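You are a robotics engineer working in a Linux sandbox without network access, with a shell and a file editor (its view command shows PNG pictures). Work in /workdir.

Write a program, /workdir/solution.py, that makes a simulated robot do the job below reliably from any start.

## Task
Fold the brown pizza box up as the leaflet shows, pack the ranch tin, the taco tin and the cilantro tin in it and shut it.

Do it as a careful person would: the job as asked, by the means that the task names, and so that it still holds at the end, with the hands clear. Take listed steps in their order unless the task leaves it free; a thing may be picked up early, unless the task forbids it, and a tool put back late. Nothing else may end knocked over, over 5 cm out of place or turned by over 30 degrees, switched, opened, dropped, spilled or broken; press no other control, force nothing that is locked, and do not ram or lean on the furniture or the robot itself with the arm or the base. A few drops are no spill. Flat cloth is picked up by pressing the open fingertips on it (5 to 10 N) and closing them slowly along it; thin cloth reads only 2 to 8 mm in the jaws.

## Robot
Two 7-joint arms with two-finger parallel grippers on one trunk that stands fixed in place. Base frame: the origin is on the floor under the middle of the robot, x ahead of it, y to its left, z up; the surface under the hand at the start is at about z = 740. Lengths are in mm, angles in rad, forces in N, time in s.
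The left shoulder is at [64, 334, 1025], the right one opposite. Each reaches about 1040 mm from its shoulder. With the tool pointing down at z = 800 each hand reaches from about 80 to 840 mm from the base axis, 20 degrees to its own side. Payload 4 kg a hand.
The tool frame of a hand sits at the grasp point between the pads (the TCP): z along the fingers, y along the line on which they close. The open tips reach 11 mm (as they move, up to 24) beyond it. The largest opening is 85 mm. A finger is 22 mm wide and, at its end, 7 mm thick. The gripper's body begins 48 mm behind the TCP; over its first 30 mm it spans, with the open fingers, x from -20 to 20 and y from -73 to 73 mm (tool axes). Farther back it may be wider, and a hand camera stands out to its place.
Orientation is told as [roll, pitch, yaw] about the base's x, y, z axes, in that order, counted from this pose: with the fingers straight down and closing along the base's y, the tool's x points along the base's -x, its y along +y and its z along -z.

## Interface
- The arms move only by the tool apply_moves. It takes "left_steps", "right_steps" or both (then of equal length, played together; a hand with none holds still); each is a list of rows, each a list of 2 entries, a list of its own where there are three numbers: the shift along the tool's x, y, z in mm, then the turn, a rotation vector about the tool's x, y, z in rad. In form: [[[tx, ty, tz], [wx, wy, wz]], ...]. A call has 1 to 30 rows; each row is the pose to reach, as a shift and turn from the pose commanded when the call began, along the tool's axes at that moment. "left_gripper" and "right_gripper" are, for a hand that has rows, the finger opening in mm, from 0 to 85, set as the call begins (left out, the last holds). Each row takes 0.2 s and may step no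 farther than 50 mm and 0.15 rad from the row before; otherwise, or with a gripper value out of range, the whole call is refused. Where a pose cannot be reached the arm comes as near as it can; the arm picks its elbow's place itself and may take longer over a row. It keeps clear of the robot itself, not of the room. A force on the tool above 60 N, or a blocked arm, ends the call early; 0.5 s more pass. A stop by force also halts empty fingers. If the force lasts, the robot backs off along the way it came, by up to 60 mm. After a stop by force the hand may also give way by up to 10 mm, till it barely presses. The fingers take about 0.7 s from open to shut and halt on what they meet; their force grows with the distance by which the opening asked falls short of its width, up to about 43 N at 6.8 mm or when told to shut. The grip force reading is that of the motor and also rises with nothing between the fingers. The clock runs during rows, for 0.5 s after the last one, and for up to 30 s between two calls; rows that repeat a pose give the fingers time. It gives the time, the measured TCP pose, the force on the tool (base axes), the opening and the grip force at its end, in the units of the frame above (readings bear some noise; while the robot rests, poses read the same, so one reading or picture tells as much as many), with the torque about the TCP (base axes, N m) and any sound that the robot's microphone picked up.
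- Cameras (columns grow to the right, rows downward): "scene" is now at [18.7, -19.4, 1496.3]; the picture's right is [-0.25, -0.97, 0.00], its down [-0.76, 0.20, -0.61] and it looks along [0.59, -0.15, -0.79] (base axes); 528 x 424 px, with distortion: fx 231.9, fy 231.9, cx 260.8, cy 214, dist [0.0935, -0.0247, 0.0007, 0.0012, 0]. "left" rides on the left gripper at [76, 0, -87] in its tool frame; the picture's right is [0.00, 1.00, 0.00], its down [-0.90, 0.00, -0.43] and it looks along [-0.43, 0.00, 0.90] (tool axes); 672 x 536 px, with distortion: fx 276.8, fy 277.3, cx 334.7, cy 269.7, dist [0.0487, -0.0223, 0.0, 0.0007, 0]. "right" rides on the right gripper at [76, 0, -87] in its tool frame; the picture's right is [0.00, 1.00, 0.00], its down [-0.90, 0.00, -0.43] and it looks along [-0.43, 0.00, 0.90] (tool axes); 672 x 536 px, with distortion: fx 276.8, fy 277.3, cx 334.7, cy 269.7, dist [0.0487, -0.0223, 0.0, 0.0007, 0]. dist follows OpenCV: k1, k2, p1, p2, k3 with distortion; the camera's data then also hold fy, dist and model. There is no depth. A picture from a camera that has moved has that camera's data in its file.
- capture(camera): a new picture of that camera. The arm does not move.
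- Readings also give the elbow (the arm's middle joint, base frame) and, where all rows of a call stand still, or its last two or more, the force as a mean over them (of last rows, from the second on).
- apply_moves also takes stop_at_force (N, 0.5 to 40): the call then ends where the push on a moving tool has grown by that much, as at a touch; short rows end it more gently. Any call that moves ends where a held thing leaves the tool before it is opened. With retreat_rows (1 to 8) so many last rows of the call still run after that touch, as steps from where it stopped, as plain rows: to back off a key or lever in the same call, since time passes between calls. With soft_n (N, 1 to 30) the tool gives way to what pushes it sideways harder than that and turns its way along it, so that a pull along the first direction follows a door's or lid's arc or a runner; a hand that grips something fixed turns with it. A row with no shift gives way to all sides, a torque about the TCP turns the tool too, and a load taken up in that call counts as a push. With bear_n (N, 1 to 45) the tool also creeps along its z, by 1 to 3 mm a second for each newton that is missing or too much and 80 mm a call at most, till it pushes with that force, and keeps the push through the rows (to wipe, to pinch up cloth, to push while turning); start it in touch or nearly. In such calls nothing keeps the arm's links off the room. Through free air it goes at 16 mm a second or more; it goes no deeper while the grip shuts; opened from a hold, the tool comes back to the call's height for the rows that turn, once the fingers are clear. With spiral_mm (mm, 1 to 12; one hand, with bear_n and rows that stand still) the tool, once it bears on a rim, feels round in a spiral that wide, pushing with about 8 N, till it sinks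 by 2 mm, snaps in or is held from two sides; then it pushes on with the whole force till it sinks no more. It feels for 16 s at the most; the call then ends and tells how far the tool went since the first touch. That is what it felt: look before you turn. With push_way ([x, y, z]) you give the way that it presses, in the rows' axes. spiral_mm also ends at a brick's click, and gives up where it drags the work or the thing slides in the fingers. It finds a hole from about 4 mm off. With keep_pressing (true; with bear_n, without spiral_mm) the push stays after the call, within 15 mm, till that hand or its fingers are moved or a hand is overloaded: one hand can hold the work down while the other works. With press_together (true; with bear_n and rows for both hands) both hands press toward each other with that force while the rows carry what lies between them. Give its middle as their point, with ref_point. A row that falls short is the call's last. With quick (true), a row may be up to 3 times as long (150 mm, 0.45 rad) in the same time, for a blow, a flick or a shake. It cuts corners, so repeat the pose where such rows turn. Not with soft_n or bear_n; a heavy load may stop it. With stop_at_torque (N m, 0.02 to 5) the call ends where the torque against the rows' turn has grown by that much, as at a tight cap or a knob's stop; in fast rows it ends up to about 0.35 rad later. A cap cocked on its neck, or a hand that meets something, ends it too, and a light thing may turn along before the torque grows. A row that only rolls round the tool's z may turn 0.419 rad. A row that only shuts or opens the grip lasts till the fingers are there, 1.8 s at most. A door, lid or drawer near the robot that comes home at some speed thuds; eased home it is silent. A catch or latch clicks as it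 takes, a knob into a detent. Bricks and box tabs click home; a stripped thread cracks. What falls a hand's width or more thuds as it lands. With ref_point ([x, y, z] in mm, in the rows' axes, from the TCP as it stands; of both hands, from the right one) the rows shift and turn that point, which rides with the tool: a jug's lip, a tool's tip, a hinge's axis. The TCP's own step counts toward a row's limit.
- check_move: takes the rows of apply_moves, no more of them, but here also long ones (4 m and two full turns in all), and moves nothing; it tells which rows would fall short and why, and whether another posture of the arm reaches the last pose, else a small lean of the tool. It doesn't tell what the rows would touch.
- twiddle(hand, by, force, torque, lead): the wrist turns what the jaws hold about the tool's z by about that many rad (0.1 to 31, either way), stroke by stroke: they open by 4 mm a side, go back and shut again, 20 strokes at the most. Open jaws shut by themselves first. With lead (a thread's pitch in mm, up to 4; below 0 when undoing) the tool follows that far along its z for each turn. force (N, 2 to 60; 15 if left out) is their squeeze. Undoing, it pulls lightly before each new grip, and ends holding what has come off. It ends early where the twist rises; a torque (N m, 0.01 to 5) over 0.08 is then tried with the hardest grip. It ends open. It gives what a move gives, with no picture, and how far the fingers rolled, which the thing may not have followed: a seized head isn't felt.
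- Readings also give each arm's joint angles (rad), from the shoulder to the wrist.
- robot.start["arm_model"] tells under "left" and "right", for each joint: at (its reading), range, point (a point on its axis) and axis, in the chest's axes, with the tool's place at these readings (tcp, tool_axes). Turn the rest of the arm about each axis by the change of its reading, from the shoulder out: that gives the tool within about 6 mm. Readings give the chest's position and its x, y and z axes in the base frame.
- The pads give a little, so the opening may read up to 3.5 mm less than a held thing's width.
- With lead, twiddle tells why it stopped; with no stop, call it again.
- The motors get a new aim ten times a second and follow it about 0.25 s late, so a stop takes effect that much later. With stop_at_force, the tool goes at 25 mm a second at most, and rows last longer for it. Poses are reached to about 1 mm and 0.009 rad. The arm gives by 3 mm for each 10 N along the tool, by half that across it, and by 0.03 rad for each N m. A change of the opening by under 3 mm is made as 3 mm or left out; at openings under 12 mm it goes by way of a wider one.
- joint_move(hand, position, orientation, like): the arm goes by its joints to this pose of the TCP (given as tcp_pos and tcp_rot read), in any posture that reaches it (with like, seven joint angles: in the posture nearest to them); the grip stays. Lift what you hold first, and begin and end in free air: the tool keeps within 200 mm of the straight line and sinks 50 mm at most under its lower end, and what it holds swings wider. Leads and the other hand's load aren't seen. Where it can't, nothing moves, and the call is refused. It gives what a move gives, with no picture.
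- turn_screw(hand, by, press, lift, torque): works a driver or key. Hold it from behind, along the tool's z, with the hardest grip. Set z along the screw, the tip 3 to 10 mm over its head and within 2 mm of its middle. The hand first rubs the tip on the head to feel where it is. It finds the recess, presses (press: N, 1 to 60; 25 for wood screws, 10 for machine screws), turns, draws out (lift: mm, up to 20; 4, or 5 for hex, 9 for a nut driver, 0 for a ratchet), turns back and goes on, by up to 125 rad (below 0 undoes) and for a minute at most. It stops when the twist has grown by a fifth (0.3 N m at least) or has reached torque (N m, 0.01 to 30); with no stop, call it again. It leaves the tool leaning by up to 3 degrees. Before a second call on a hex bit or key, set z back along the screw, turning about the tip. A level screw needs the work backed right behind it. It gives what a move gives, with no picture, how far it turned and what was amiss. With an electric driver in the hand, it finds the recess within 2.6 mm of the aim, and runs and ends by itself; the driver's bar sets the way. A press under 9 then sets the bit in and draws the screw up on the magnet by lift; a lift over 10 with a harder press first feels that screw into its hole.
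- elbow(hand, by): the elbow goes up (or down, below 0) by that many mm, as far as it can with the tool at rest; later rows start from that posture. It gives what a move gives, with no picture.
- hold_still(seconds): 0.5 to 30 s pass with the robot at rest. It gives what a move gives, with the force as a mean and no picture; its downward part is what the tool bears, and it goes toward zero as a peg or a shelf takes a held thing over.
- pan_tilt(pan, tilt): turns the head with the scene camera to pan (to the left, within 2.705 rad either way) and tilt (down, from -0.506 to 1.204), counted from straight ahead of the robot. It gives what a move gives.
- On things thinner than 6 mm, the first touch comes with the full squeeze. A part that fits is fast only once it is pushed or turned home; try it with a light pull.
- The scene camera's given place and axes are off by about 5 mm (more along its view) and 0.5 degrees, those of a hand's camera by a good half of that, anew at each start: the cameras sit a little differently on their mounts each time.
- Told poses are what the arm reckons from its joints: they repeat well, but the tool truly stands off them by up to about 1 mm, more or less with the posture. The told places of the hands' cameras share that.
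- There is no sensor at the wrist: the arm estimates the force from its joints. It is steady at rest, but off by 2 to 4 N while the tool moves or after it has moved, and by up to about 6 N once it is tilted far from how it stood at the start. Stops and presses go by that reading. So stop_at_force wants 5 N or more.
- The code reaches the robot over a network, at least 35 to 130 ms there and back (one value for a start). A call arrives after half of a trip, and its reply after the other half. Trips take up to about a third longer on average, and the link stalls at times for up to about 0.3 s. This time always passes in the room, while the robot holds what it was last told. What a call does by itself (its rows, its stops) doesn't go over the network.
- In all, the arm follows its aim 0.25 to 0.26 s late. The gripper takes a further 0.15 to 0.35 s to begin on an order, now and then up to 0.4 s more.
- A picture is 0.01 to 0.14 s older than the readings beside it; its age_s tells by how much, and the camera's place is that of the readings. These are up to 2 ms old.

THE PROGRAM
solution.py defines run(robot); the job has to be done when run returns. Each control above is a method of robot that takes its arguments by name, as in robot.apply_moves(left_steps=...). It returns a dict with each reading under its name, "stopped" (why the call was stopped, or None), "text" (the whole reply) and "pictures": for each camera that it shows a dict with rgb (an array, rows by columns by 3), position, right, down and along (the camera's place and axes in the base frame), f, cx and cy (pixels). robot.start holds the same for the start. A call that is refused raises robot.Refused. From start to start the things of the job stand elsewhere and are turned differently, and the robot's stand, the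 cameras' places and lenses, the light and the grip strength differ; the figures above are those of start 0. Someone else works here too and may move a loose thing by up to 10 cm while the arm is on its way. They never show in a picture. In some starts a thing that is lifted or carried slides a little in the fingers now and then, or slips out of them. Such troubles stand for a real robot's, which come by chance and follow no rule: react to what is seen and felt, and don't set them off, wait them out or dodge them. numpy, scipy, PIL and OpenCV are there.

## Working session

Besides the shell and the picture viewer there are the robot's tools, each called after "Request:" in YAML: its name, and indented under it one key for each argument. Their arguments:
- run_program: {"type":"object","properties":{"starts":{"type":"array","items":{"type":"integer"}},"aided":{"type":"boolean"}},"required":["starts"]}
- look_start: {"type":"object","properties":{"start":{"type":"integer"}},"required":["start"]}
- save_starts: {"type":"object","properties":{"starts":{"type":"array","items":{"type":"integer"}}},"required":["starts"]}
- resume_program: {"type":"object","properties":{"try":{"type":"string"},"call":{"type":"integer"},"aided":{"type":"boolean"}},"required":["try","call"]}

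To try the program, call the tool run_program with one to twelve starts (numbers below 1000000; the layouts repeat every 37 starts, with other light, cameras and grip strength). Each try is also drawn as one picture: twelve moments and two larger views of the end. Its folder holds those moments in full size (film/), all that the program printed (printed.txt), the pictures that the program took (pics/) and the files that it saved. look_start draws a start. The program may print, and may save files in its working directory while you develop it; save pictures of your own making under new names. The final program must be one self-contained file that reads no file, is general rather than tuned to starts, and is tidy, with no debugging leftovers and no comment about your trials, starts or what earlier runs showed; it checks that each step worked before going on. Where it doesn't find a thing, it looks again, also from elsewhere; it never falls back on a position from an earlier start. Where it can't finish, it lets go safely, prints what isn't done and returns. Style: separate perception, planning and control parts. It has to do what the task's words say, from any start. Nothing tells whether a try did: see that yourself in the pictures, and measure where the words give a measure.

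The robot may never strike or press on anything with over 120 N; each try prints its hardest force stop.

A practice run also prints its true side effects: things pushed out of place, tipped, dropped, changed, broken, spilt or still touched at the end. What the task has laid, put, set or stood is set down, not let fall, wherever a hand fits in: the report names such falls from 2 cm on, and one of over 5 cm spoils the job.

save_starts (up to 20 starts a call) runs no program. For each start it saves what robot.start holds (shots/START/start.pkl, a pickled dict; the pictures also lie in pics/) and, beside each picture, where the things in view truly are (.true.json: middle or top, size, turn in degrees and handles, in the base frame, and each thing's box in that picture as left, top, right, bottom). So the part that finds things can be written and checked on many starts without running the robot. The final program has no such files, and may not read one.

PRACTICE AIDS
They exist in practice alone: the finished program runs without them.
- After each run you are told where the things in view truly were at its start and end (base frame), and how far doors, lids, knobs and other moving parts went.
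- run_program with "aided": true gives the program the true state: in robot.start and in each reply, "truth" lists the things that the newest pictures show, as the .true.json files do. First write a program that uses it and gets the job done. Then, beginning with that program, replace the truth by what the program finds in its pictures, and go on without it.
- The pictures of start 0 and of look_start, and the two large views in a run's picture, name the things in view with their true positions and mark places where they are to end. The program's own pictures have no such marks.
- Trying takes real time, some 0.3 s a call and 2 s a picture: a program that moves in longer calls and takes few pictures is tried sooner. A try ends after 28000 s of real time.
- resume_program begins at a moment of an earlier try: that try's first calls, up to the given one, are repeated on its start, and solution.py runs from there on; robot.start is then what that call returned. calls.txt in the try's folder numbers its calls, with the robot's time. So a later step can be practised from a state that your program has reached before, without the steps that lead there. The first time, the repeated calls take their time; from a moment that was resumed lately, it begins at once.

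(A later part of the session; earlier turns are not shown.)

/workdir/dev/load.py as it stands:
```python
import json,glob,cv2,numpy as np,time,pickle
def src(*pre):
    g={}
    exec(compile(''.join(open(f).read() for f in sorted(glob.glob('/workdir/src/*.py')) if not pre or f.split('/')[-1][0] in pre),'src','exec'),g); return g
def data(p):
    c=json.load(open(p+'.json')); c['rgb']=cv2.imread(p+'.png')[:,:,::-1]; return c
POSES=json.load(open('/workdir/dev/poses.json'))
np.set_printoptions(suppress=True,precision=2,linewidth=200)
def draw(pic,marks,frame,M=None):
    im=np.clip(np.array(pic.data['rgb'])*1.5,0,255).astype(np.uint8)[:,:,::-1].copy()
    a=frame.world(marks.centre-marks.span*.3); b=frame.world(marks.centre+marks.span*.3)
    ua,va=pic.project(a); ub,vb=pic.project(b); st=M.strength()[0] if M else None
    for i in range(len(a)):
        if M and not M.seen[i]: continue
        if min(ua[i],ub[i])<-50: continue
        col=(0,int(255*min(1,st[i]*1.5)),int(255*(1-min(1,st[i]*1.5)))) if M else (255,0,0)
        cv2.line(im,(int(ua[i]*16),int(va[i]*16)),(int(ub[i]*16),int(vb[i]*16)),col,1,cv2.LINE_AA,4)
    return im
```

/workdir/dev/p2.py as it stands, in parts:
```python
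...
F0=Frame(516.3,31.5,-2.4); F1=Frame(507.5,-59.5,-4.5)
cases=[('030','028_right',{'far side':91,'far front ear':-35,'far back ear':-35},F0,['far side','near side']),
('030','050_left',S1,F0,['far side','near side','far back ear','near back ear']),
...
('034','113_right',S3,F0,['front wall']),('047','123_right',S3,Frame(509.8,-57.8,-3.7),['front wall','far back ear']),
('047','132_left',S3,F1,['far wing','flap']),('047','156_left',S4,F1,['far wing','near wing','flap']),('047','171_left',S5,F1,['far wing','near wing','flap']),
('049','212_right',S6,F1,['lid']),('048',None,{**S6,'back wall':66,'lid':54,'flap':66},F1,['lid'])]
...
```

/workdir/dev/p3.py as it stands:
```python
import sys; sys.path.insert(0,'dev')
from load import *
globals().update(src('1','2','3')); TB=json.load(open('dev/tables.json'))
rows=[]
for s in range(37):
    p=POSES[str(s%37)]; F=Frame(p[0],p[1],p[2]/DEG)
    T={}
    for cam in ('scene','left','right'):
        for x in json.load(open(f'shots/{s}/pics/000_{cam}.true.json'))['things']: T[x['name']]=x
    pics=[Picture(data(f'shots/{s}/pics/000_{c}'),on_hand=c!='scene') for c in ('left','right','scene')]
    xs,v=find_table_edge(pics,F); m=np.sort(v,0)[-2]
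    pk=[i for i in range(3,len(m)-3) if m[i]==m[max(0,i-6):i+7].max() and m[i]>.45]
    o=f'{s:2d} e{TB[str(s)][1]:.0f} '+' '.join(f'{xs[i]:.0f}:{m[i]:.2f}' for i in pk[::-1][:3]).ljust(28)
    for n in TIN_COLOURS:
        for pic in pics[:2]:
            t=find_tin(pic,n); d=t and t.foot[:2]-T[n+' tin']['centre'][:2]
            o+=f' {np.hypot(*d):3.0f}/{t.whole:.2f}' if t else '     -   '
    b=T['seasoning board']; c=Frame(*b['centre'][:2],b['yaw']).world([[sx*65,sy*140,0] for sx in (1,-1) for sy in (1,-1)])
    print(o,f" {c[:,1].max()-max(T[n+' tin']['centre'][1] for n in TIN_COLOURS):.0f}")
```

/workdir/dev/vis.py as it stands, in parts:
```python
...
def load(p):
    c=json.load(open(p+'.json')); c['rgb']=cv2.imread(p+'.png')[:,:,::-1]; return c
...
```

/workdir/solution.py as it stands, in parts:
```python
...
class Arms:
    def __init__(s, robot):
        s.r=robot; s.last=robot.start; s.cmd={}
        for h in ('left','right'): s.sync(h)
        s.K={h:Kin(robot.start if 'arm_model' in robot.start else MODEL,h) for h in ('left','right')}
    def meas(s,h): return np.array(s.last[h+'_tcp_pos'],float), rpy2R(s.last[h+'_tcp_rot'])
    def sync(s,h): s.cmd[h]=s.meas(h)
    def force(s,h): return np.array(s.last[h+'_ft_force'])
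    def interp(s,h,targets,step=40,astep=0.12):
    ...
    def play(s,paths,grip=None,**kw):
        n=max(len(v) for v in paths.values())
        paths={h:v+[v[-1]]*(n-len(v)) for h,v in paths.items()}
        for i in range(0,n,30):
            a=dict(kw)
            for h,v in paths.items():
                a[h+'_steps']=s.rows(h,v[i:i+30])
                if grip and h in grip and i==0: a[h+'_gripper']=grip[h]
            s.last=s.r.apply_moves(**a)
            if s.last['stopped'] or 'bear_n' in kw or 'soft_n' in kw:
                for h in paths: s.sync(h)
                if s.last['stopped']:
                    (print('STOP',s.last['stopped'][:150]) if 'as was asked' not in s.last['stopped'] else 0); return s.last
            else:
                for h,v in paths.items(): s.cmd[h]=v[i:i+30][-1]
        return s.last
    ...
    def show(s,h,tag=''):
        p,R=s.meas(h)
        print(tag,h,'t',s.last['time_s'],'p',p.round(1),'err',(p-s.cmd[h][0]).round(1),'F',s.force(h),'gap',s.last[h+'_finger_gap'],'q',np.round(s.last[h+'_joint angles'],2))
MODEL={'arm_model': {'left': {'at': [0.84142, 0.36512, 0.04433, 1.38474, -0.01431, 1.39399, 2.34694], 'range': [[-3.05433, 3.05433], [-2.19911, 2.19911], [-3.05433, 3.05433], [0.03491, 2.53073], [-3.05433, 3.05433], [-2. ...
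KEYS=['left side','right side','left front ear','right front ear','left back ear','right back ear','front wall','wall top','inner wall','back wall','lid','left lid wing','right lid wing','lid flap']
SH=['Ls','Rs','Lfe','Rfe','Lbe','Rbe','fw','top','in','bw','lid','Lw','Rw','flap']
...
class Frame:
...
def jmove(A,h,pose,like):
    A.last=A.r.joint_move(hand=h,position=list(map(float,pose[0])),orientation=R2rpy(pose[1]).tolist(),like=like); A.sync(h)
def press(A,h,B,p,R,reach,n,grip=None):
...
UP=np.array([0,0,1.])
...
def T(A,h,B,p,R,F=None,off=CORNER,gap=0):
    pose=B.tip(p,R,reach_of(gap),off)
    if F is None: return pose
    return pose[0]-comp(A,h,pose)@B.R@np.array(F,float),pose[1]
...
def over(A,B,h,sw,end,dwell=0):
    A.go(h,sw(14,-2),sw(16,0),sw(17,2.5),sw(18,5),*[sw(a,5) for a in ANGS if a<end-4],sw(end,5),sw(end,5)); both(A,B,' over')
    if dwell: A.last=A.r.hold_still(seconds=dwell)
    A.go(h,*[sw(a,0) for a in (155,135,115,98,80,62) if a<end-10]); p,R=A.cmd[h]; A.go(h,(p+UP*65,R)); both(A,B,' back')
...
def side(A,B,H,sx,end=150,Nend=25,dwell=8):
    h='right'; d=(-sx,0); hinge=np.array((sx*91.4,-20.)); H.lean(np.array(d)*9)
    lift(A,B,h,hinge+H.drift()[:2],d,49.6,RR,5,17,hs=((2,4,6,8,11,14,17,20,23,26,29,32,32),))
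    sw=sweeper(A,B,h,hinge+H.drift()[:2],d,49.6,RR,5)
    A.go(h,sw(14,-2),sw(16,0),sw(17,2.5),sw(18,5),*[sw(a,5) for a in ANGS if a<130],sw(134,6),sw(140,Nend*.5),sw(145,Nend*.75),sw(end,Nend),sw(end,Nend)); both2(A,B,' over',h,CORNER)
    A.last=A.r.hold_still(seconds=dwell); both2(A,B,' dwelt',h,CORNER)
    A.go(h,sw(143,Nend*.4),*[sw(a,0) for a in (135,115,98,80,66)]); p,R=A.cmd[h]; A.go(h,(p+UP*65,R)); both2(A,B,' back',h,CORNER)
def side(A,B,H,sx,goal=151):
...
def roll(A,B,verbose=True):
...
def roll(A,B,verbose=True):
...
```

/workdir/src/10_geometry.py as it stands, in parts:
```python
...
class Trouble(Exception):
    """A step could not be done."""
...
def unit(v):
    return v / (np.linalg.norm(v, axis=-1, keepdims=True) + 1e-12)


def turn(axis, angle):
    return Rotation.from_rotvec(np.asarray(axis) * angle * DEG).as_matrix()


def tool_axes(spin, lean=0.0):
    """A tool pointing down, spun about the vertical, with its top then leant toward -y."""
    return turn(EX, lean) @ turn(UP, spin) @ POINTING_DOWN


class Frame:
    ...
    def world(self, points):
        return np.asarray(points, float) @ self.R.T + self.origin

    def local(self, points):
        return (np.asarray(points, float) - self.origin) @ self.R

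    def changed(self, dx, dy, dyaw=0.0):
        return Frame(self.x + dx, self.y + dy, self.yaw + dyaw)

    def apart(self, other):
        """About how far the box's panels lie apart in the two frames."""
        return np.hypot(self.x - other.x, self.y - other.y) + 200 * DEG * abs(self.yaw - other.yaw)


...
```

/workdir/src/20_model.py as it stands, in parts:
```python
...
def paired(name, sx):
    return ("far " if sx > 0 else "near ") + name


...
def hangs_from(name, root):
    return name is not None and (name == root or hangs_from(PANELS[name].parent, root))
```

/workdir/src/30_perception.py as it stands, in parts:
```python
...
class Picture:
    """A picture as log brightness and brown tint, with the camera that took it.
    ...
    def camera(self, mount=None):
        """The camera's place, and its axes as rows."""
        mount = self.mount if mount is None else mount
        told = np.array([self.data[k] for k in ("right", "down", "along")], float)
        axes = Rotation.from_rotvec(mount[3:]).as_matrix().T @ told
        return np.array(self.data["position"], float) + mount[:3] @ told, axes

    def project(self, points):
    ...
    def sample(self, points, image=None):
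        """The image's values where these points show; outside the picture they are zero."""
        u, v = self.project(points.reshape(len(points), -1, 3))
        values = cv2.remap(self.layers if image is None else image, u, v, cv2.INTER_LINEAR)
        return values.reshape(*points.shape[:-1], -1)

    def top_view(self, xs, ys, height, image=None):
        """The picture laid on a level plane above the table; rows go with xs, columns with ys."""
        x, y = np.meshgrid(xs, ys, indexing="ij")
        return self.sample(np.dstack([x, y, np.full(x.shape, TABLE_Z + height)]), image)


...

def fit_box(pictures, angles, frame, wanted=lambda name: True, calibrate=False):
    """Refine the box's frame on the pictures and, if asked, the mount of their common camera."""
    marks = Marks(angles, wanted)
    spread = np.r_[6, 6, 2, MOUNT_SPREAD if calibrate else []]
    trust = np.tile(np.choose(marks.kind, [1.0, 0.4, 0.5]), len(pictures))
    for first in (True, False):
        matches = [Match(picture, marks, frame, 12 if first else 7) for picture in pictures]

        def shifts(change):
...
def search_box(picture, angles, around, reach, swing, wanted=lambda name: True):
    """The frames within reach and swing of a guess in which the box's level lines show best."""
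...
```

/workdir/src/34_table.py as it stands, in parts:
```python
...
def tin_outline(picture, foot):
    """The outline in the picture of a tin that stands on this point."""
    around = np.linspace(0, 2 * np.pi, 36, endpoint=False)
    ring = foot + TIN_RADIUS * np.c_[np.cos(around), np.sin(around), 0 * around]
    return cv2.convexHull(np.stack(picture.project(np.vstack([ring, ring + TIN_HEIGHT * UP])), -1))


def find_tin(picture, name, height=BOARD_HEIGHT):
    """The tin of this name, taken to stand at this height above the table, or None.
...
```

View /workdir/v/p2.png

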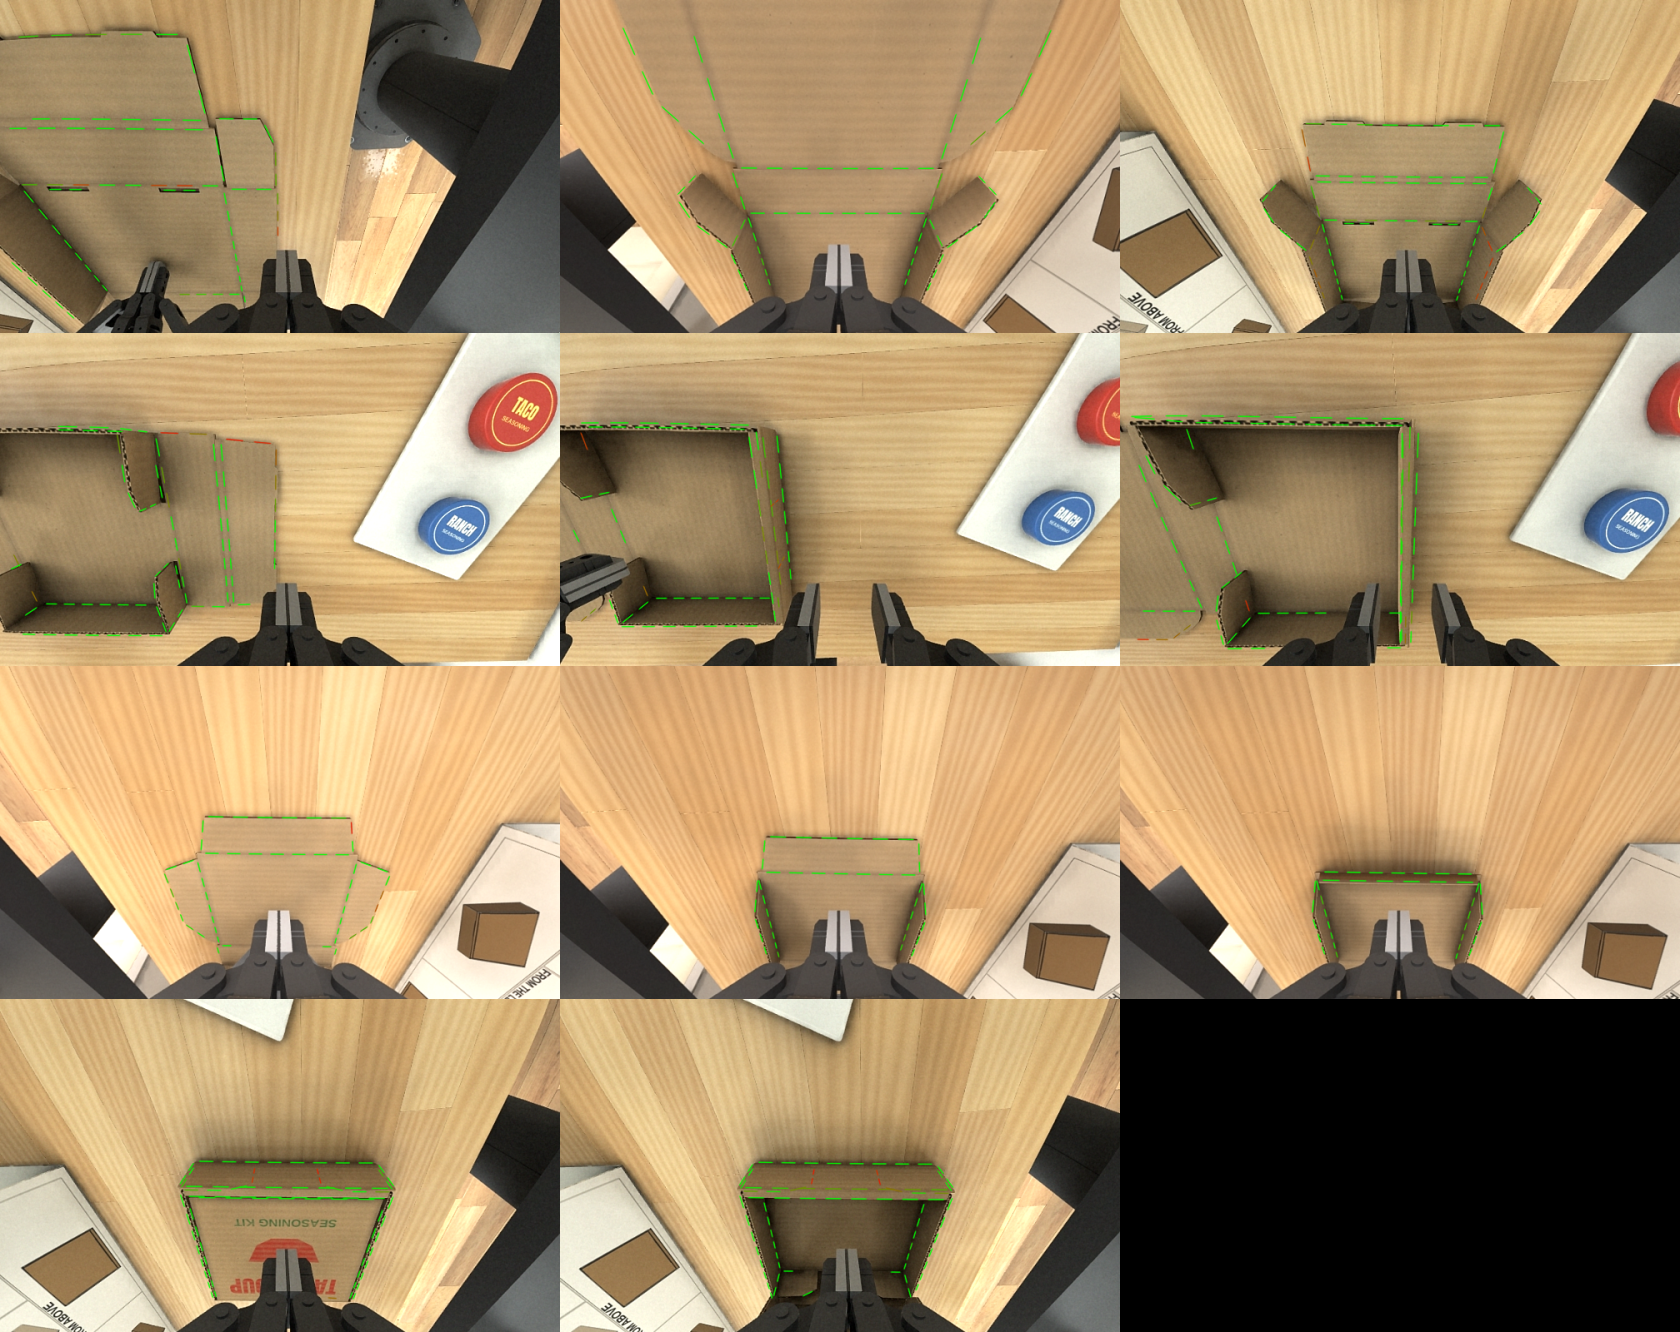

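```bash
cd /workdir && sed -i "s/    b=T\['seasoning board'\]/    if 'seasoning board' not in T: print(o); continue\n    b=T['seasoning board']/" dev/p3.py && python3 dev/p3.py
```

```text
 0 e362 447:0.71 361:1.00 359:1.00     5/0.87   3/0.88   5/0.77   3/0.75     -      5/0.83  57
 1 e457 545:0.81 457:1.00 455:1.00     3/0.89   4/0.82   3/0.72   3/0.72   3/0.83   4/0.82
 2 e399 410:0.71 374:0.60              7/0.88   5/0.89     -      3/0.72     -      3/0.88  64
 3 e463 551:0.51 451:1.00 449:1.00     1/0.87   7/0.76   2/0.73   8/0.63   2/0.80   9/0.70
 4 e358 446:0.55 360:1.00 358:1.00    11/0.48   1/0.81   2/0.75   1/0.70   2/0.87   1/0.83  74
 5 e508 593:0.54 507:1.00 391:0.62     7/0.85   3/0.85   7/0.73   3/0.74     -      3/0.86  76
 6 e344 447:0.80 361:1.00 359:1.00     1/0.87   3/0.81   2/0.70   4/0.68   3/0.75   6/0.80  71
 7 e421 496:0.57 408:1.00 330:0.53     4/0.84   6/0.87   4/0.73   5/0.75   3/0.85   6/0.69  73
 8 e223 209:0.77                       6/0.91   1/0.97   5/0.81   1/0.71   5/0.86   2/0.77  89
 9 e308 395:0.58 315:1.00 313:1.00     3/0.85   5/0.88   2/0.78   1/0.63   2/0.87   5/0.86  73
10 e464 547:0.77 451:1.00 449:1.00     3/0.90   5/0.84     -      6/0.72     -      5/0.79  82
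11 e368 363:0.74                       2/0.96   1/0.92   3/0.82   1/0.74   5/0.91   1/0.82  88
12 e409 498:0.48 398:1.00 396:1.00     7/0.93   2/0.86   8/0.75   3/0.74   9/0.85   4/0.79  88
13 e373 443:0.64 353:1.00 351:1.00     9/0.64   1/0.96   4/0.80   1/0.69   3/0.85   2/0.79  83
14 e409 496:0.58 408:1.00 340:0.46     3/0.89   1/0.85   1/0.73   2/0.70   8/0.57   3/0.79  84
15 e414 540:0.45 498:0.70 408:0.99       -     10/0.91   4/0.73   8/0.79   3/0.86   7/0.89
16 e419 498:0.77 410:1.00 408:1.00     5/0.91   3/0.96   6/0.74   4/0.69     -      6/0.75
17 e415 537:0.47 497:0.69 411:1.00    10/0.55   4/0.86   2/0.73   3/0.73   3/0.84   2/0.76  63
18 e311 436:0.47 396:0.80 310:1.00     6/0.88   0/0.88   6/0.78   3/0.69     -      1/0.86  74
19 e413 498:0.52 412:1.00 338:0.50    15/0.55   3/0.87   6/0.75   3/0.76   5/0.82   4/0.84  82
20 e408 409:1.00 407:1.00 405:1.00     4/0.89   3/0.92   4/0.76   4/0.78   4/0.83   6/0.88  78
21 e416 496:0.63 406:1.00             10/0.86   1/0.89   3/0.48   1/0.74   1/0.66   6/0.65  73
22 e462 543:0.74 461:1.00 459:1.00     9/0.59   5/0.80   4/0.69   5/0.70   4/0.81   6/0.75  69
23 e315 398:0.70 316:1.00 314:1.00     5/0.89   5/0.76   5/0.79  11/0.38   5/0.87   2/0.76  60
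24 e317 395:0.71 309:1.00 307:1.00     4/0.87   4/0.87   5/0.75   4/0.78   5/0.83   5/0.82  86
25 e371 442:0.56 362:1.00 360:1.00     7/0.84   4/0.83   7/0.70   6/0.58   6/0.84   3/0.74  68
26 e289 305:1.00 279:0.64 183:0.63     3/0.89   5/0.82   3/0.84   5/0.76   3/0.93   4/0.84  71
27 e399 497:0.74 415:1.00 413:1.00     6/0.84   3/0.83     -      3/0.71     -      3/0.82  85
28 e360 445:0.75 365:1.00 337:0.53     9/0.90   5/0.82     -      4/0.73     -      4/0.84  72
29 e397 407:1.00 405:1.00 403:1.00     5/0.84   2/0.87   6/0.75   2/0.76  11/0.56   3/0.79  74
30 e358 446:0.63 350:1.00 344:1.00     7/0.89   2/0.79   7/0.82   1/0.70   6/0.89   2/0.82
31 e305 440:0.47 398:0.73 312:1.00     6/0.85   4/0.83   6/0.78   3/0.72   5/0.89   3/0.75
32 e507 494:1.00 492:1.00 490:1.00     7/0.47   2/0.84     -      1/0.72     -      2/0.77  86
33 e375 486:0.47 446:0.79 362:0.86     7/0.94   3/0.87   5/0.73   2/0.74   5/0.83   9/0.59  66
34 e404 494:0.71 408:1.00 376:0.47     4/0.88   2/0.92   5/0.76   2/0.75  15/0.38   3/0.87  85
35 e417 404:1.00 402:1.00 400:1.00     2/0.78   4/0.83   2/0.73   4/0.72   2/0.84   4/0.84  64
36 e502 593:0.52 505:1.00 503:1.00     2/0.87   4/0.83   2/0.75   3/0.69   3/0.80   3/0.77  82
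```

```bash
cd /workdir && cat > dev/p4.py <<'EOF'
import sys; sys.path.insert(0,'dev')
from load import *
globals().update(src('1','2','3'))
rows=[]
for p in ['shots/0/pics/000_right','shots/9/pics/000_right','shots/8/pics/000_left','shots/33/pics/000_right',glob.glob('runs/030*/pics/082_right.png')[0][:-4]]:
    pic=Picture(data(p)); row=[]
    for n in TIN_COLOURS:
        t=find_tin(pic,n)
        if not t: row.append(np.zeros((200,400,3),np.uint8)); continue
        o=tin_outline(pic,t.foot)[:,0]; c=o.mean(0); r=np.ptp(o,axis=0).max()*.75; k=100/r
        M=np.float32([[k,0,100-c[0]*k],[0,k,100-c[1]*k]])
        im=cv2.warpAffine(np.ascontiguousarray(pic.data['rgb'][:,:,::-1]),M,(200,200)); 
        sm=cv2.GaussianBlur(pic.colour,(0,0),1); v=TIN_COLOURS[n](*np.moveaxis(sm,-1,0))
        g=cv2.warpAffine(np.clip(128+v*150,0,255).astype(np.uint8),M,(200,200)); g=np.dstack([g]*3)
        for i in (im,g): cv2.polylines(i,[((o-c)*k+100).astype(np.int32)],True,(0,255,255),1)
        row.append(np.hstack([im,g]))
    rows.append(np.hstack(row))
cv2.imwrite('v/p4.png',np.vstack(rows))
EOF
python3 dev/p4.py
```

```text
(no output)
```

View /workdir/v/p4.png

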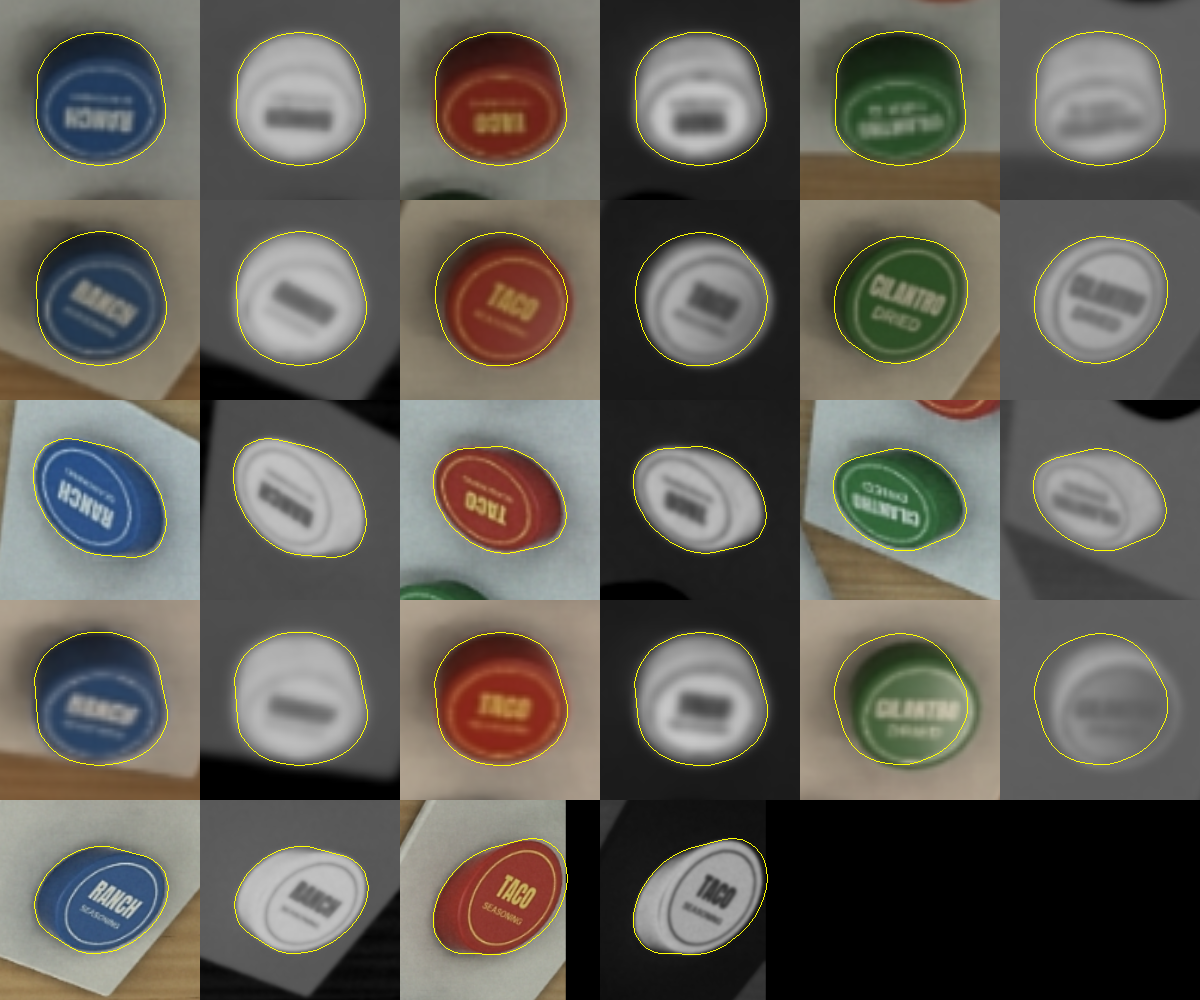

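```bash
cd /workdir && cat > src/34_table.py <<'EOF'
def find_table_edge(pictures, blank):
    """The x of the table's front edge, or None: a long step in colour that two views agree on."""
    xs, ys = np.arange(blank.x - 420, blank.x - 50, 2.0), np.arange(blank.y - 350, blank.y + 420, 4.0)
    x, y = np.meshgrid(xs, ys, indexing="ij")
    on = blank.local(np.dstack([x, y, 0 * x]))
    bare = (np.abs(on[..., 0]) > 150) | (on[..., 1] < -205) | (on[..., 1] > 350)
    votes = []
    for picture in pictures:
        layers = picture.layers.copy()
        layers[..., CLEAR] = 1
        top = cv2.blur(picture.top_view(xs, ys, 0, layers), (5, 3))
        beyond, before = np.roll(top, -3, 0), np.roll(top, 3, 0)
        usable = bare & (np.minimum(beyond, before)[..., CLEAR] > 0.99) & (beyond[..., TINT] > 0.3)
        usable[:4] = usable[-4:] = False
        change = beyond - before
        step = np.minimum(np.hypot(change[..., BRIGHT], 2 * change[..., TINT]) / 0.3, 1)
        votes.append((step * usable).sum(1) / np.maximum(usable.sum(1), 40))
    agreed = np.sort(votes, 0)[-2]
    if agreed.max() < 0.55:
        return None
    return xs[agreed > 0.9 * agreed.max()].max() - 4


# How pure a tin's colour is, from log red, green and blue: near 1 on the tin, 0 on all else.
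TIN_COLOURS = {
    "ranch": lambda r, g, b: np.minimum((b - r) / 0.8, (b - g) / 0.25),
    "taco": lambda r, g, b: np.minimum((r - g - 0.22) / 0.7, (r - b) / 0.9),
    "cilantro": lambda r, g, b: np.minimum((g - r) / 0.5, (g - b) / 0.45),
}
Tin = namedtuple("Tin", "foot likeness")


def centroid(polygon):
    moments = cv2.moments(polygon)
    return vec(moments["m10"], moments["m01"]) / max(moments["m00"], 1e-9)


def tin_outline(picture, foot):
    """The outline in the picture of a tin that stands on this point."""
    around = np.linspace(0, 2 * np.pi, 36, endpoint=False)
    ring = foot + TIN_RADIUS * np.c_[np.cos(around), np.sin(around), 0 * around]
    return cv2.convexHull(np.stack(picture.project(np.vstack([ring, ring + TIN_HEIGHT * UP])), -1))


def find_tin(picture, name, height=BOARD_HEIGHT):
    """The tin of this name, taken to stand at this height above the table, or None."""
    smooth = cv2.GaussianBlur(picture.colour, (0, 0), 1)
    purity = TIN_COLOURS[name](*np.moveaxis(smooth, -1, 0)) * (smooth.max(2) > 3.2)
    tins = []
    for level in (0.5, 0.35, 0.2):
        patch = cv2.morphologyEx((purity > level).astype(np.uint8), cv2.MORPH_OPEN, np.ones((3, 3)))
        patch = cv2.morphologyEx(patch, cv2.MORPH_CLOSE, np.ones((7, 7)))
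        for contour in cv2.findContours(patch, cv2.RETR_EXTERNAL, cv2.CHAIN_APPROX_SIMPLE)[0]:
            x, y, width, rows = cv2.boundingRect(contour)
            if cv2.contourArea(contour) > 60 and purity[y:y + rows, x:x + width].max() > 0.5:
                tins.append(tin_under(picture, cv2.convexHull(contour).astype(np.float32), height))
    return max((tin for tin in tins if tin and tin.likeness > 0.3), key=lambda tin: tin.likeness, default=None)


def tin_under(picture, patch, height):
    """The tin that would show where this patch does, and how well their outlines agree."""
    place, axes = picture.camera()
    middle = centroid(patch)
    ray = np.r_[(middle - (picture.data["cx"], picture.data["cy"])) / picture.data["f"], 1] @ axes
    if unit(ray)[2] > -0.3:
        return None
    foot = place + ray * (TABLE_Z + height + TIN_HEIGHT / 2 - place[2]) / ray[2] - TIN_HEIGHT / 2 * UP
    for _ in range(3):
        shown = [centroid(tin_outline(picture, foot + d)) for d in (0 * EX, EX, EY)]
        slopes = np.c_[shown[1] - shown[0], shown[2] - shown[0]]
        foot[:2] += np.linalg.lstsq(slopes, middle - shown[0], rcond=None)[0]
    outline = tin_outline(picture, foot)
    common = cv2.intersectConvexConvex(outline, patch)[0]
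    return Tin(foot, common / (cv2.contourArea(outline) + cv2.contourArea(patch) - common))


def stands_on_board(picture, foot):
    """Whether the ground about a tin is the grey board rather than wood or card."""
    around = np.linspace(0, 2 * np.pi, 48, endpoint=False)
    ring = picture.sample((foot + 42 * np.c_[np.cos(around), np.sin(around), 0 * around])[None])[0]
    lit = ring[ring[:, BRIGHT] > 3.9]
    return len(lit) == 0 or np.mean(lit[:, TINT] < GREY_TINT) > 0.4


EOF
cat > src/40_planning.py <<'EOF'
# ======================================================================================
# Planning
#
# A path is a list of ways. A way tells, in some frame, where the fingertips are to be, the
# tool's axes, and the force that the work puts on them there, which the arm must allow for.
# The point meant lies "corner" mm along the tool's x from the middle of the fingertips.
# ======================================================================================

Way = namedtuple("Way", "tip R force corner gap", defaults=((0, 0, 0), 0.0, 0.0))

HALF_WIDTH, HALF_THICKNESS = 11.0, 5.0
# Each hand leans away from the other, with its camera on the outer side.
LEANING = {"left": tool_axes(270, -15), "right": tool_axes(90, 15)}
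ACROSS_FRONT = tool_axes(180)
TIN_PLACES = [(-48, -14), (0, 24), (48, -14)]
TIN_WIDTH, TIN_OPENING = 2 * TIN_RADIUS, 74


def tip_reach(gap):
    """How far beyond the TCP the fingertips stand at this opening."""
    return np.sqrt(57.5 ** 2 - (gap / 2 - 5.6) ** 2) - 33.1


def leaning(hand, x, y, z, force=(0, 0, 0)):
    return Way((x, y, z), LEANING[hand], force, HALF_WIDTH)


def plan_work_frames(blank, edge, tins):
    """Where to fold the tray and where to fold the lid.

    The arms are stiffer close to the robot, but the bottom must stay on the table, the far side
    must keep off what stands behind the blank, and the front wall off the board.
    """
    nearest = (blank.x - 130 if edge is None else edge) + 80
    x = min(blank.x - 20, max(500, nearest))
    y = max(-30, max((foot[1] + 315 for foot in tins), default=blank.y + 30))
    return Frame(x, y, 0), Frame(x, max(-60, y - 105), 0)


class Crease(namedtuple("Crease", "hinge inward length R half corner rise radius")):
    """A panel that lies flat, with the way the closed fingers stand at its free edge.

    They push on that edge and go up by "rise" on an arc, so that friction takes it along;
    the panel then stays up far enough for them to get under it and sweep it over.
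    """

    def way(self, tip, force=(0, 0, 0)):
        return Way(tip, self.R, force, self.corner)

    def edge(self, outside=0.0, height=0.0):
        return self.hinge - self.inward * (self.length + self.half + outside) + height * UP

    def moved(self, shift):
        return self._replace(hinge=self.hinge + shift)

    def approach(self):
        return [self.way(self.edge(7, 75)), self.way(self.edge(7, 15)), self.way(self.edge(7, 3)),
                self.way(self.edge(7), 3 * UP), self.way(self.edge(1), 3 * UP - 2 * self.inward),
                self.way(self.edge(), 3 * UP - 6 * self.inward)]

    def arc(self, height):
        return height * UP + self.inward * (self.radius - np.sqrt(self.radius ** 2 - max(0, height - 3) ** 2))

    def let_go(self):
        return [self.way(self.edge(10, 0.6 * self.rise)), self.way(self.edge(11, 10))]

    def sweep(self, angle, push):
        """The fingers behind the panel at this angle, pushing it on."""
        sin, cos = np.sin(angle * DEG), np.cos(angle * DEG)
        along, normal = UP * sin - self.inward * cos, self.inward * sin + UP * cos
        on_hinge = self.hinge + (UP - normal) * CARD / 2 - self.inward * self.half
        if angle > 90:
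            return self.way(on_hinge + along * (self.length - np.interp(angle, [90, 135, 175], [14, 11, 8])),
                            -push * normal)
        tip = on_hinge + along * self.length - 14 * UP
        tip[2] = max(tip[2], CARD / 2)
        return self.way(tip, -push * (self.inward * (1 + cos) + 0.3 * cos * UP))

    def sweep_over(self, end):
        angles = [a for a in (23, 29, 36, 44, 53, 64, 77, 90, 102, 114, 126, 138, 150, 162) if a < end - 4]
        entry = [self.sweep(14, -2), self.sweep(16, 0), self.sweep(17, 2.5), self.sweep(18, 5)]
        return entry + [self.sweep(a, 5) for a in angles + [end]]

    def sweep_back(self, end):
        ways = [self.sweep(a, 0) for a in (155, 135, 115, 98, 80, 64) if a < end - 5]
        return ways + [self.way(ways[-1].tip + 65 * UP)]

    def angle_at(self, tip):
        """The panel's angle, from where the fingers stand on it past the upright."""
        return 177.5 - np.arctan2(tip[2] - CARD / 2, (tip - self.hinge) @ self.inward + self.half) / DEG


def side_crease(sx):
    return Crease(vec(sx * SIDE_X, -20, 0), -sx * EX, SIDE_LENGTH, LEANING["right"],
                  HALF_THICKNESS, HALF_WIDTH, 31, SIDE_LENGTH)


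def wing_crease(sx):
    return Crease(vec(sx * LID_X, 240, 0), -sx * EX, WING_LENGTH, LEANING["left"],
                  HALF_THICKNESS, HALF_WIDTH, 26, WING_LENGTH)


FRONT_CREASE = Crease(vec(0, -WALL_Y, 0), EY, FRONT_LENGTH, ACROSS_FRONT, HALF_THICKNESS, 0, 31, 70)
FLAP_CREASE = Crease(vec(0, FLAP_Y, 0), -EY, FLAP_LENGTH, tool_axes(270, 2), HALF_WIDTH, 0, 26, FLAP_LENGTH)


def ear_paths(hand, sx, sy):
    """Round an ear from the outside until it lies along its side, and the way back."""
    def path(*points):
        return [Way((sx * x, sy * y, z), LEANING[hand]) for x, y, z in points]

    out = 122 if sy < 0 else 117
    there = path((145, 92, 85), (145, 92, 22), (135, 108, 22), (118, out, 22), (95, out, 22), (70, 108, 22),
                 (57, 86, 22), (60, 62, 22), (72, 48, 22), *[(80, 45, 22)] * 10)
    back = path((70, 50, 22), (58, 66, 22), (56, 88, 22), (62, 108, 22), (66, 118, 22), (66, 118, 85))
    return there, back


def straighten_path(sx):
    """Push a side upright from the outside."""
    return [leaning("right", sx * x, -30, z) for x, z in
            ((135, 95), (135, 32), (110, 32), (97, 32), (97, 32), (115, 32), (125, 40), (125, 95))]


def front_sweep_path():
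    """Raise the front wall and the inner wall, as one, by the edge."""
    lean = 20
    normal, down = turn(EX, lean) @ EY, turn(EX, lean) @ -UP

    def way(angle, push):
        edge = vec(0, -WALL_Y, 0) + turn(EX, -angle) @ vec(0, 1 - FRONT_LENGTH, 0)
        under = min(14, (edge[2] - HALF_THICKNESS * normal[2] - 3.5) / -down[2])
        return Way(edge - normal * (HALF_THICKNESS - push) + down * under, tool_axes(180, lean))

    return ([way(6, -12), way(6, -3), way(8, 1), way(11, 4)] + [way(a, 4) for a in (15, 20, 25, 31, 37, 44)]
            + [way(a, 3) for a in (53, 64, 77, 88)])


def astride_front(inner_y, z, gap, force=(0, 0, 0)):
    """The open fingers astride the front wall, told by the one inside the box."""
    return Way((0, inner_y - gap / 2, z), ACROSS_FRONT, force, 0, gap)


def roll_stages():
    """Openings and paths that roll the inner wall over the ears and down into the tray."""
    over = ((-86, 90), (-72, 85), (-60, 76), (-51, 66), (-46, 55), (-45, 45), (-46, 36), (-48, 29))
    return [(0, [astride_front(-103, 88, 0), astride_front(-112, 88, 0)]),
            (44, [astride_front(-112, 88, 0)] * 5 + [astride_front(y, z, 44) for y, z in over]),
            (34, [astride_front(-56, 20, 34)] * 4),
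            (27, [astride_front(-62, z, 27) for z in (14, 8, 5, 5)])]


def on_rim(lean, press=20.0, height=0.0):
    """The right fingertips on the top of the front wall."""
    return Way((0, -87.5, RIM_Z + height), tool_axes(90, lean), (0, -min(5, press / 4), press))


def at_wing(angle, back=0.0):
    """The left fingers about the near wing while lid and back wall turn up as one."""
    hinge = vec(0, WALL_Y, CARD / 2)
    R = turn(EX, angle - 25) @ turn(EY, 5) @ tool_axes(270)
    return Way(hinge + turn(EX, angle) @ (vec(-85.5, 235, 16) - hinge) - back * R[:, 2], R)


def lid_plane(angle, slack):
    """The lid's hinge, length axis and inner normal when it has swung up by this angle in all."""
    wall = min(angle - min(angle, slack), 90)
    hinge = vec(0, WALL_Y, CARD / 2) + turn(EX, wall) @ EY * WALL_HEIGHT
    return hinge, turn(EX, angle) @ EY, turn(EX, angle) @ UP


def under_lid(angle, push=2.0):
    """The left fingers behind the lid, lifting it: first by its edge, then by its face."""
    R = tool_axes(270, -np.interp(angle, [55, 85], [30, 15]))
    hinge, along, normal = lid_plane(angle, 18)
    down, face = R[:, 2], -R[:, 0]
    if normal @ down >= 0:
        return Way(hinge + 125 * along - normal * (CARD / 2 + HALF_WIDTH * abs(normal @ face) - push), R)
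    edge = hinge + (LID_LENGTH + 1) * along - normal * CARD / 2
    under = min(np.interp(angle, [30, 60], [28, 39]), (edge[2] - HALF_WIDTH * face[2] - 14) / -down[2])
    return Way(edge - face * (HALF_WIDTH - push) + down * under, R)


def on_lid(angle, push=2.0):
    """The left fingertips on the middle of the lid's outside, shutting it."""
    R = tool_axes(270, -30)
    hinge, along, normal = lid_plane(angle, 10)
    face = -R[:, 0]
    tip = hinge + 85 * along - normal * (CARD / 2 - push) - HALF_WIDTH * face
    if angle > 150:
        tip -= normal * 2 * HALF_WIDTH * abs(normal @ face)
    return Way(tip, R)


def tin_tool(heading, tilt):
    """A tool that points along this heading and down, with the line of the fingers level."""
    return turn(UP, heading) @ turn(EY, -tilt) @ POINTING_DOWN


def about_tin(foot, R, tilt, back=0.0):
    """The fingers about a tin that they grip at this tilt, their lower corner just off its base."""
    height = 2.5 + HALF_WIDTH * np.sin(tilt * DEG)
    beyond = (TIN_HEIGHT / 2 - height) / np.cos(tilt * DEG)
    return Way(foot + TIN_HEIGHT / 2 * UP + (beyond - back) * R[:, 2], R, gap=TIN_WIDTH)


def plan_tin_grip(foot, shoulder):
    """The tool and its tilt for a tin: leaning off the wall, and as far as the reach needs."""
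    for tilt in range(10, 41, 2):
        R = tin_tool(min(-20, -90 + 2 * tilt), tilt)
        if np.linalg.norm(TABLE.world(foot) + 60 * UP - 335 * R[:, 2] - shoulder) < 700:
            break
    return R, tilt


EOF
cat > src/50_control.py <<'EOF'
# ======================================================================================
# Control
# ======================================================================================

JOINT_STIFFNESS = 1e3 * vec(880, 500, 750, 1500, 290, 290, 290)
SPIN_FROM = {"left": -35.0, "right": 30.0}
MOST_ROWS, ROW_TURN = 30, 0.12


class Chain:
    """An arm's kinematics."""

    def __init__(self, start, hand):
        model = start["arm_model"][hand]
        chest, axes = np.array(start["chest position"]), np.array(start["chest axes"])
        self.at, self.axes = np.array(model["at"]), unit(np.array(model["axis"]) @ axes)
        self.points, self.tcp = chest + np.array(model["point"]) @ axes, chest + np.array(model["tcp"]) @ axes
        self.R = Rotation.from_matrix((np.array(model["tool_axes"]) @ axes).T).as_matrix()
        self.shoulder = self.points[1]

    def forward(self, q):
        """The tool's pose, and its Jacobian as shifts and turns for each joint."""
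        R, t, points, axes = np.eye(3), np.zeros(3), [], []
        turns = Rotation.from_rotvec(self.axes * (q - self.at)[:, None]).as_matrix()
        for axis, point, joint in zip(self.axes, self.points, turns):
            points.append(R @ point + t)
            axes.append(R @ axis)
            R, t = R @ joint, t + R @ (point - joint @ point)
        tcp = R @ self.tcp + t
        return Pose(tcp, R @ self.R), np.cross(axes, tcp - np.array(points)).T, np.array(axes).T

    def posture(self, pose):
        """Joint angles for a pose, with the elbow up."""
        q, free = vec(0.4, 0.7, 0, 1.3, 0, 1.1, 0), [0, 1, 3, 4, 5, 6]
        now, _, turns = self.forward(q)
        q[6] = Rotation.from_matrix(pose.R @ now.R.T).as_rotvec() @ turns[:, 6]
        for _ in range(40):
            now, shifts, turns = self.forward(q)
            error = np.r_[(pose.p - now.p) / 300, Rotation.from_matrix(pose.R @ now.R.T).as_rotvec()]
            if np.linalg.norm(error) < 1e-3:
                break
            J = np.vstack([shifts / 300, turns])[:, free]
            step = J.T @ np.linalg.solve(J @ J.T + 1e-3 * np.eye(6), error)
            q[free] += step * min(1, 0.4 / np.abs(step).max())
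        q[6] = (q[6] + np.pi) % (2 * np.pi) - np.pi
        return q

    def compliance(self, pose):
        """The matrix that takes a force on the tool to how far it gives."""
        shifts = self.forward(self.posture(pose))[1]
        return shifts / JOINT_STIFFNESS @ shifts.T


class Rig:
    """The robot, with its latest readings."""

    def __init__(self, robot):
        self.robot, self.reading, self.clicks = robot, robot.start, 0
        self.left, self.right = Arm(self, "left"), Arm(self, "right")

    def call(self, control, **arguments):
        try:
            reply = getattr(self.robot, control)(**arguments)
        except self.robot.Refused as refusal:
            raise Trouble(f"{control} was refused ({refusal})")
        if control != "capture":
            self.reading = reply
            self.clicks += sum(line.count("click") for line in reply["text"].splitlines() if "heard" in line)
        return reply

    def wait(self, seconds):
        self.call("hold_still", seconds=seconds)

    def play(self, paths, grips=None, may_stop=False, **options):
        """Take the arms through equally long lists of poses; tell whether they got to the end."""
        for first in range(0, max(map(len, paths.values())), MOST_ROWS):
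            arguments = {f"{arm.name}_gripper": gap for arm, gap in (grips or {}).items() if gap is not None}
            for arm, poses in paths.items():
                arguments[f"{arm.name}_steps"] = arm.rows(poses[first:first + MOST_ROWS])
            stopped = self.call("apply_moves", **arguments, **options)["stopped"]
            for arm, poses in paths.items():
                arm.aim = arm.unloaded() if stopped else poses[first:first + MOST_ROWS][-1]
            if stopped:
                if not may_stop:
                    raise Trouble(f"the arm was stopped ({stopped})")
                return False
            grips = None
        return True


class Arm:
    """One arm. Its aim is the pose last commanded, from which the next rows are counted."""

    def __init__(self, rig, name):
        self.rig, self.name = rig, name
        self.chain = Chain(rig.reading, name)
        self.aim, self.mount = self.pose, np.zeros(6)

    def read(self, what):
        return np.array(self.rig.reading[f"{self.name}_{what}"], float)

    @property
    def pose(self):
        return Pose(self.read("tcp_pos"), Rotation.from_euler("xyz", self.read("tcp_rot")).as_matrix() @ POINTING_DOWN)

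    @property
    def gap(self):
        return float(self.read("finger_gap"))

    def force(self, frame):
        return self.read("ft_force") @ frame.R

    def tip(self, frame, corner=0.0):
        p, R = self.pose
        return frame.local(p + R @ vec(corner, 0, tip_reach(self.gap)))

    def unloaded(self):
        """Where the tool would stand without the force that is on it."""
        pose = self.pose
        return Pose(pose.p - self.chain.compliance(pose) @ self.read("ft_force"), pose.R)

    def look(self):
        return Picture(self.rig.call("capture", camera=self.name)["pictures"][self.name], self.mount)

    def pose_for(self, frame, way):
        R = frame.R @ way.R
        pose = Pose(frame.world(way.tip) - R @ vec(way.corner, 0, tip_reach(way.gap)), R)
        if np.any(way.force):
            pose = Pose(pose.p - self.chain.compliance(pose) @ frame.R @ way.force, R)
        return pose

    def rows(self, poses):
        p, R = self.aim
        return [[(R.T @ (pose.p - p)).tolist(), Rotation.from_matrix(R.T @ pose.R).as_rotvec().tolist()]
                for pose in poses]

    def tilt_and_spin(self, R):
        """A tool's turn as a tilt, and a spin within the range that the wrist can roll."""
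        axis = np.cross(-UP, R[:, 2])
        tilt = unit(axis) * np.arctan2(np.linalg.norm(axis), -R[2, 2])
        level = Rotation.from_rotvec(-tilt).as_matrix() @ R @ POINTING_DOWN
        lowest = SPIN_FROM[self.name]
        return np.r_[tilt, ((np.arctan2(level[1, 0], level[0, 0]) / DEG - lowest) % 360 + lowest) * DEG]

    def through(self, poses, step):
        """The poses with others put between them, so that no row is too long."""
        rows, last = [], self.aim
        for pose in poses:
            a, b = self.tilt_and_spin(last.R), self.tilt_and_spin(pose.R)
            angle = np.linalg.norm(b[:3] - a[:3]) + abs(b[3] - a[3])
            count = max(1, int(np.ceil(max(np.linalg.norm(pose.p - last.p) / step, angle / ROW_TURN) - 1e-6)))
            for share in np.arange(1, count + 1) / count:
                c = a + (b - a) * share
                rows.append(Pose(last.p + (pose.p - last.p) * share,
                                 Rotation.from_rotvec(c[:3]).as_matrix() @ tool_axes(c[3] / DEG)))
            last = pose
        return rows

    def move(self, *poses, grip=None, step=40, **options):
        return self.rig.play({self: self.through(poses, step)}, {self: grip}, **options)

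    def follow(self, frame, *ways, **options):
        return self.move(*[self.pose_for(frame, way) for way in ways], **options)

    def travel(self, frame, *ways, grip=None):
        """Follow ways through free air, and keep the elbow up, away from the wall."""
        self.follow(frame, *ways, grip=grip, step=45)
        if np.linalg.norm(self.pose.p - self.aim.p) > 12:
            self.aim = self.pose
            raise Trouble(f"the {self.name} arm fell short of its pose")
        if abs(self.read("joint angles")[2]) > 0.3:
            self.rig.call("elbow", hand=self.name, by=80)

    def swing(self, frame, way):
        """Go to a way by the joints, into the elbow-up posture."""
        pose = self.pose_for(frame, way)
        stopped = self.rig.call("joint_move", hand=self.name, position=pose.p.tolist(),
                                orientation=Rotation.from_matrix(pose.R @ POINTING_DOWN).as_euler("xyz").tolist(),
                                like=self.chain.posture(pose).tolist())["stopped"]
        self.aim = self.pose if stopped else pose
        if stopped:
            raise Trouble(f"the arm was stopped ({stopped})")

    def grip(self, gap, rows=4):
        self.move(*[self.aim] * rows, grip=gap)

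    def rise(self, height):
        """Go straight up till the fingertips are this high above the table."""
        by = height - self.tip(TABLE)[2]
        if by > 0:
            self.move(Pose(self.pose.p + min(by, 10) * UP, self.aim.R), Pose(self.pose.p + by * UP, self.aim.R))

    def push_along(self, frame, shifts, direction, force):
        """Shift the tool while it keeps pushing along a direction; the aim is not known afterwards."""
        to_tool = self.aim.R.T @ frame.R
        steps = [[(to_tool @ shift).tolist(), [0, 0, 0]] for shift in shifts]
        self.rig.call("apply_moves", **{f"{self.name}_steps": steps}, bear_n=force,
                      push_way=(to_tool @ direction).tolist())
        self.aim = Pose(self.unloaded().p, self.aim.R)


class Holder:
    """A hand that pins the card to the table with its closed fingertips."""

    MOST_GIVE = 31.0

    def __init__(self, arm, frame, y, press, above=75):
        self.arm, self.frame, self.spot = arm, frame, vec(0, y, CARD - 0.5)
        give = arm.chain.compliance(arm.pose_for(frame, self.way()))
        self.force = UP * min(press, self.MOST_GIVE / np.linalg.norm(give[:, 2]))
        arm.follow(frame, *[self.way(height) for height in (above, 15, 4, 0)],
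                   *[self.way(0, share * self.force) for share in (0.33, 0.66, 1)], grip=0)
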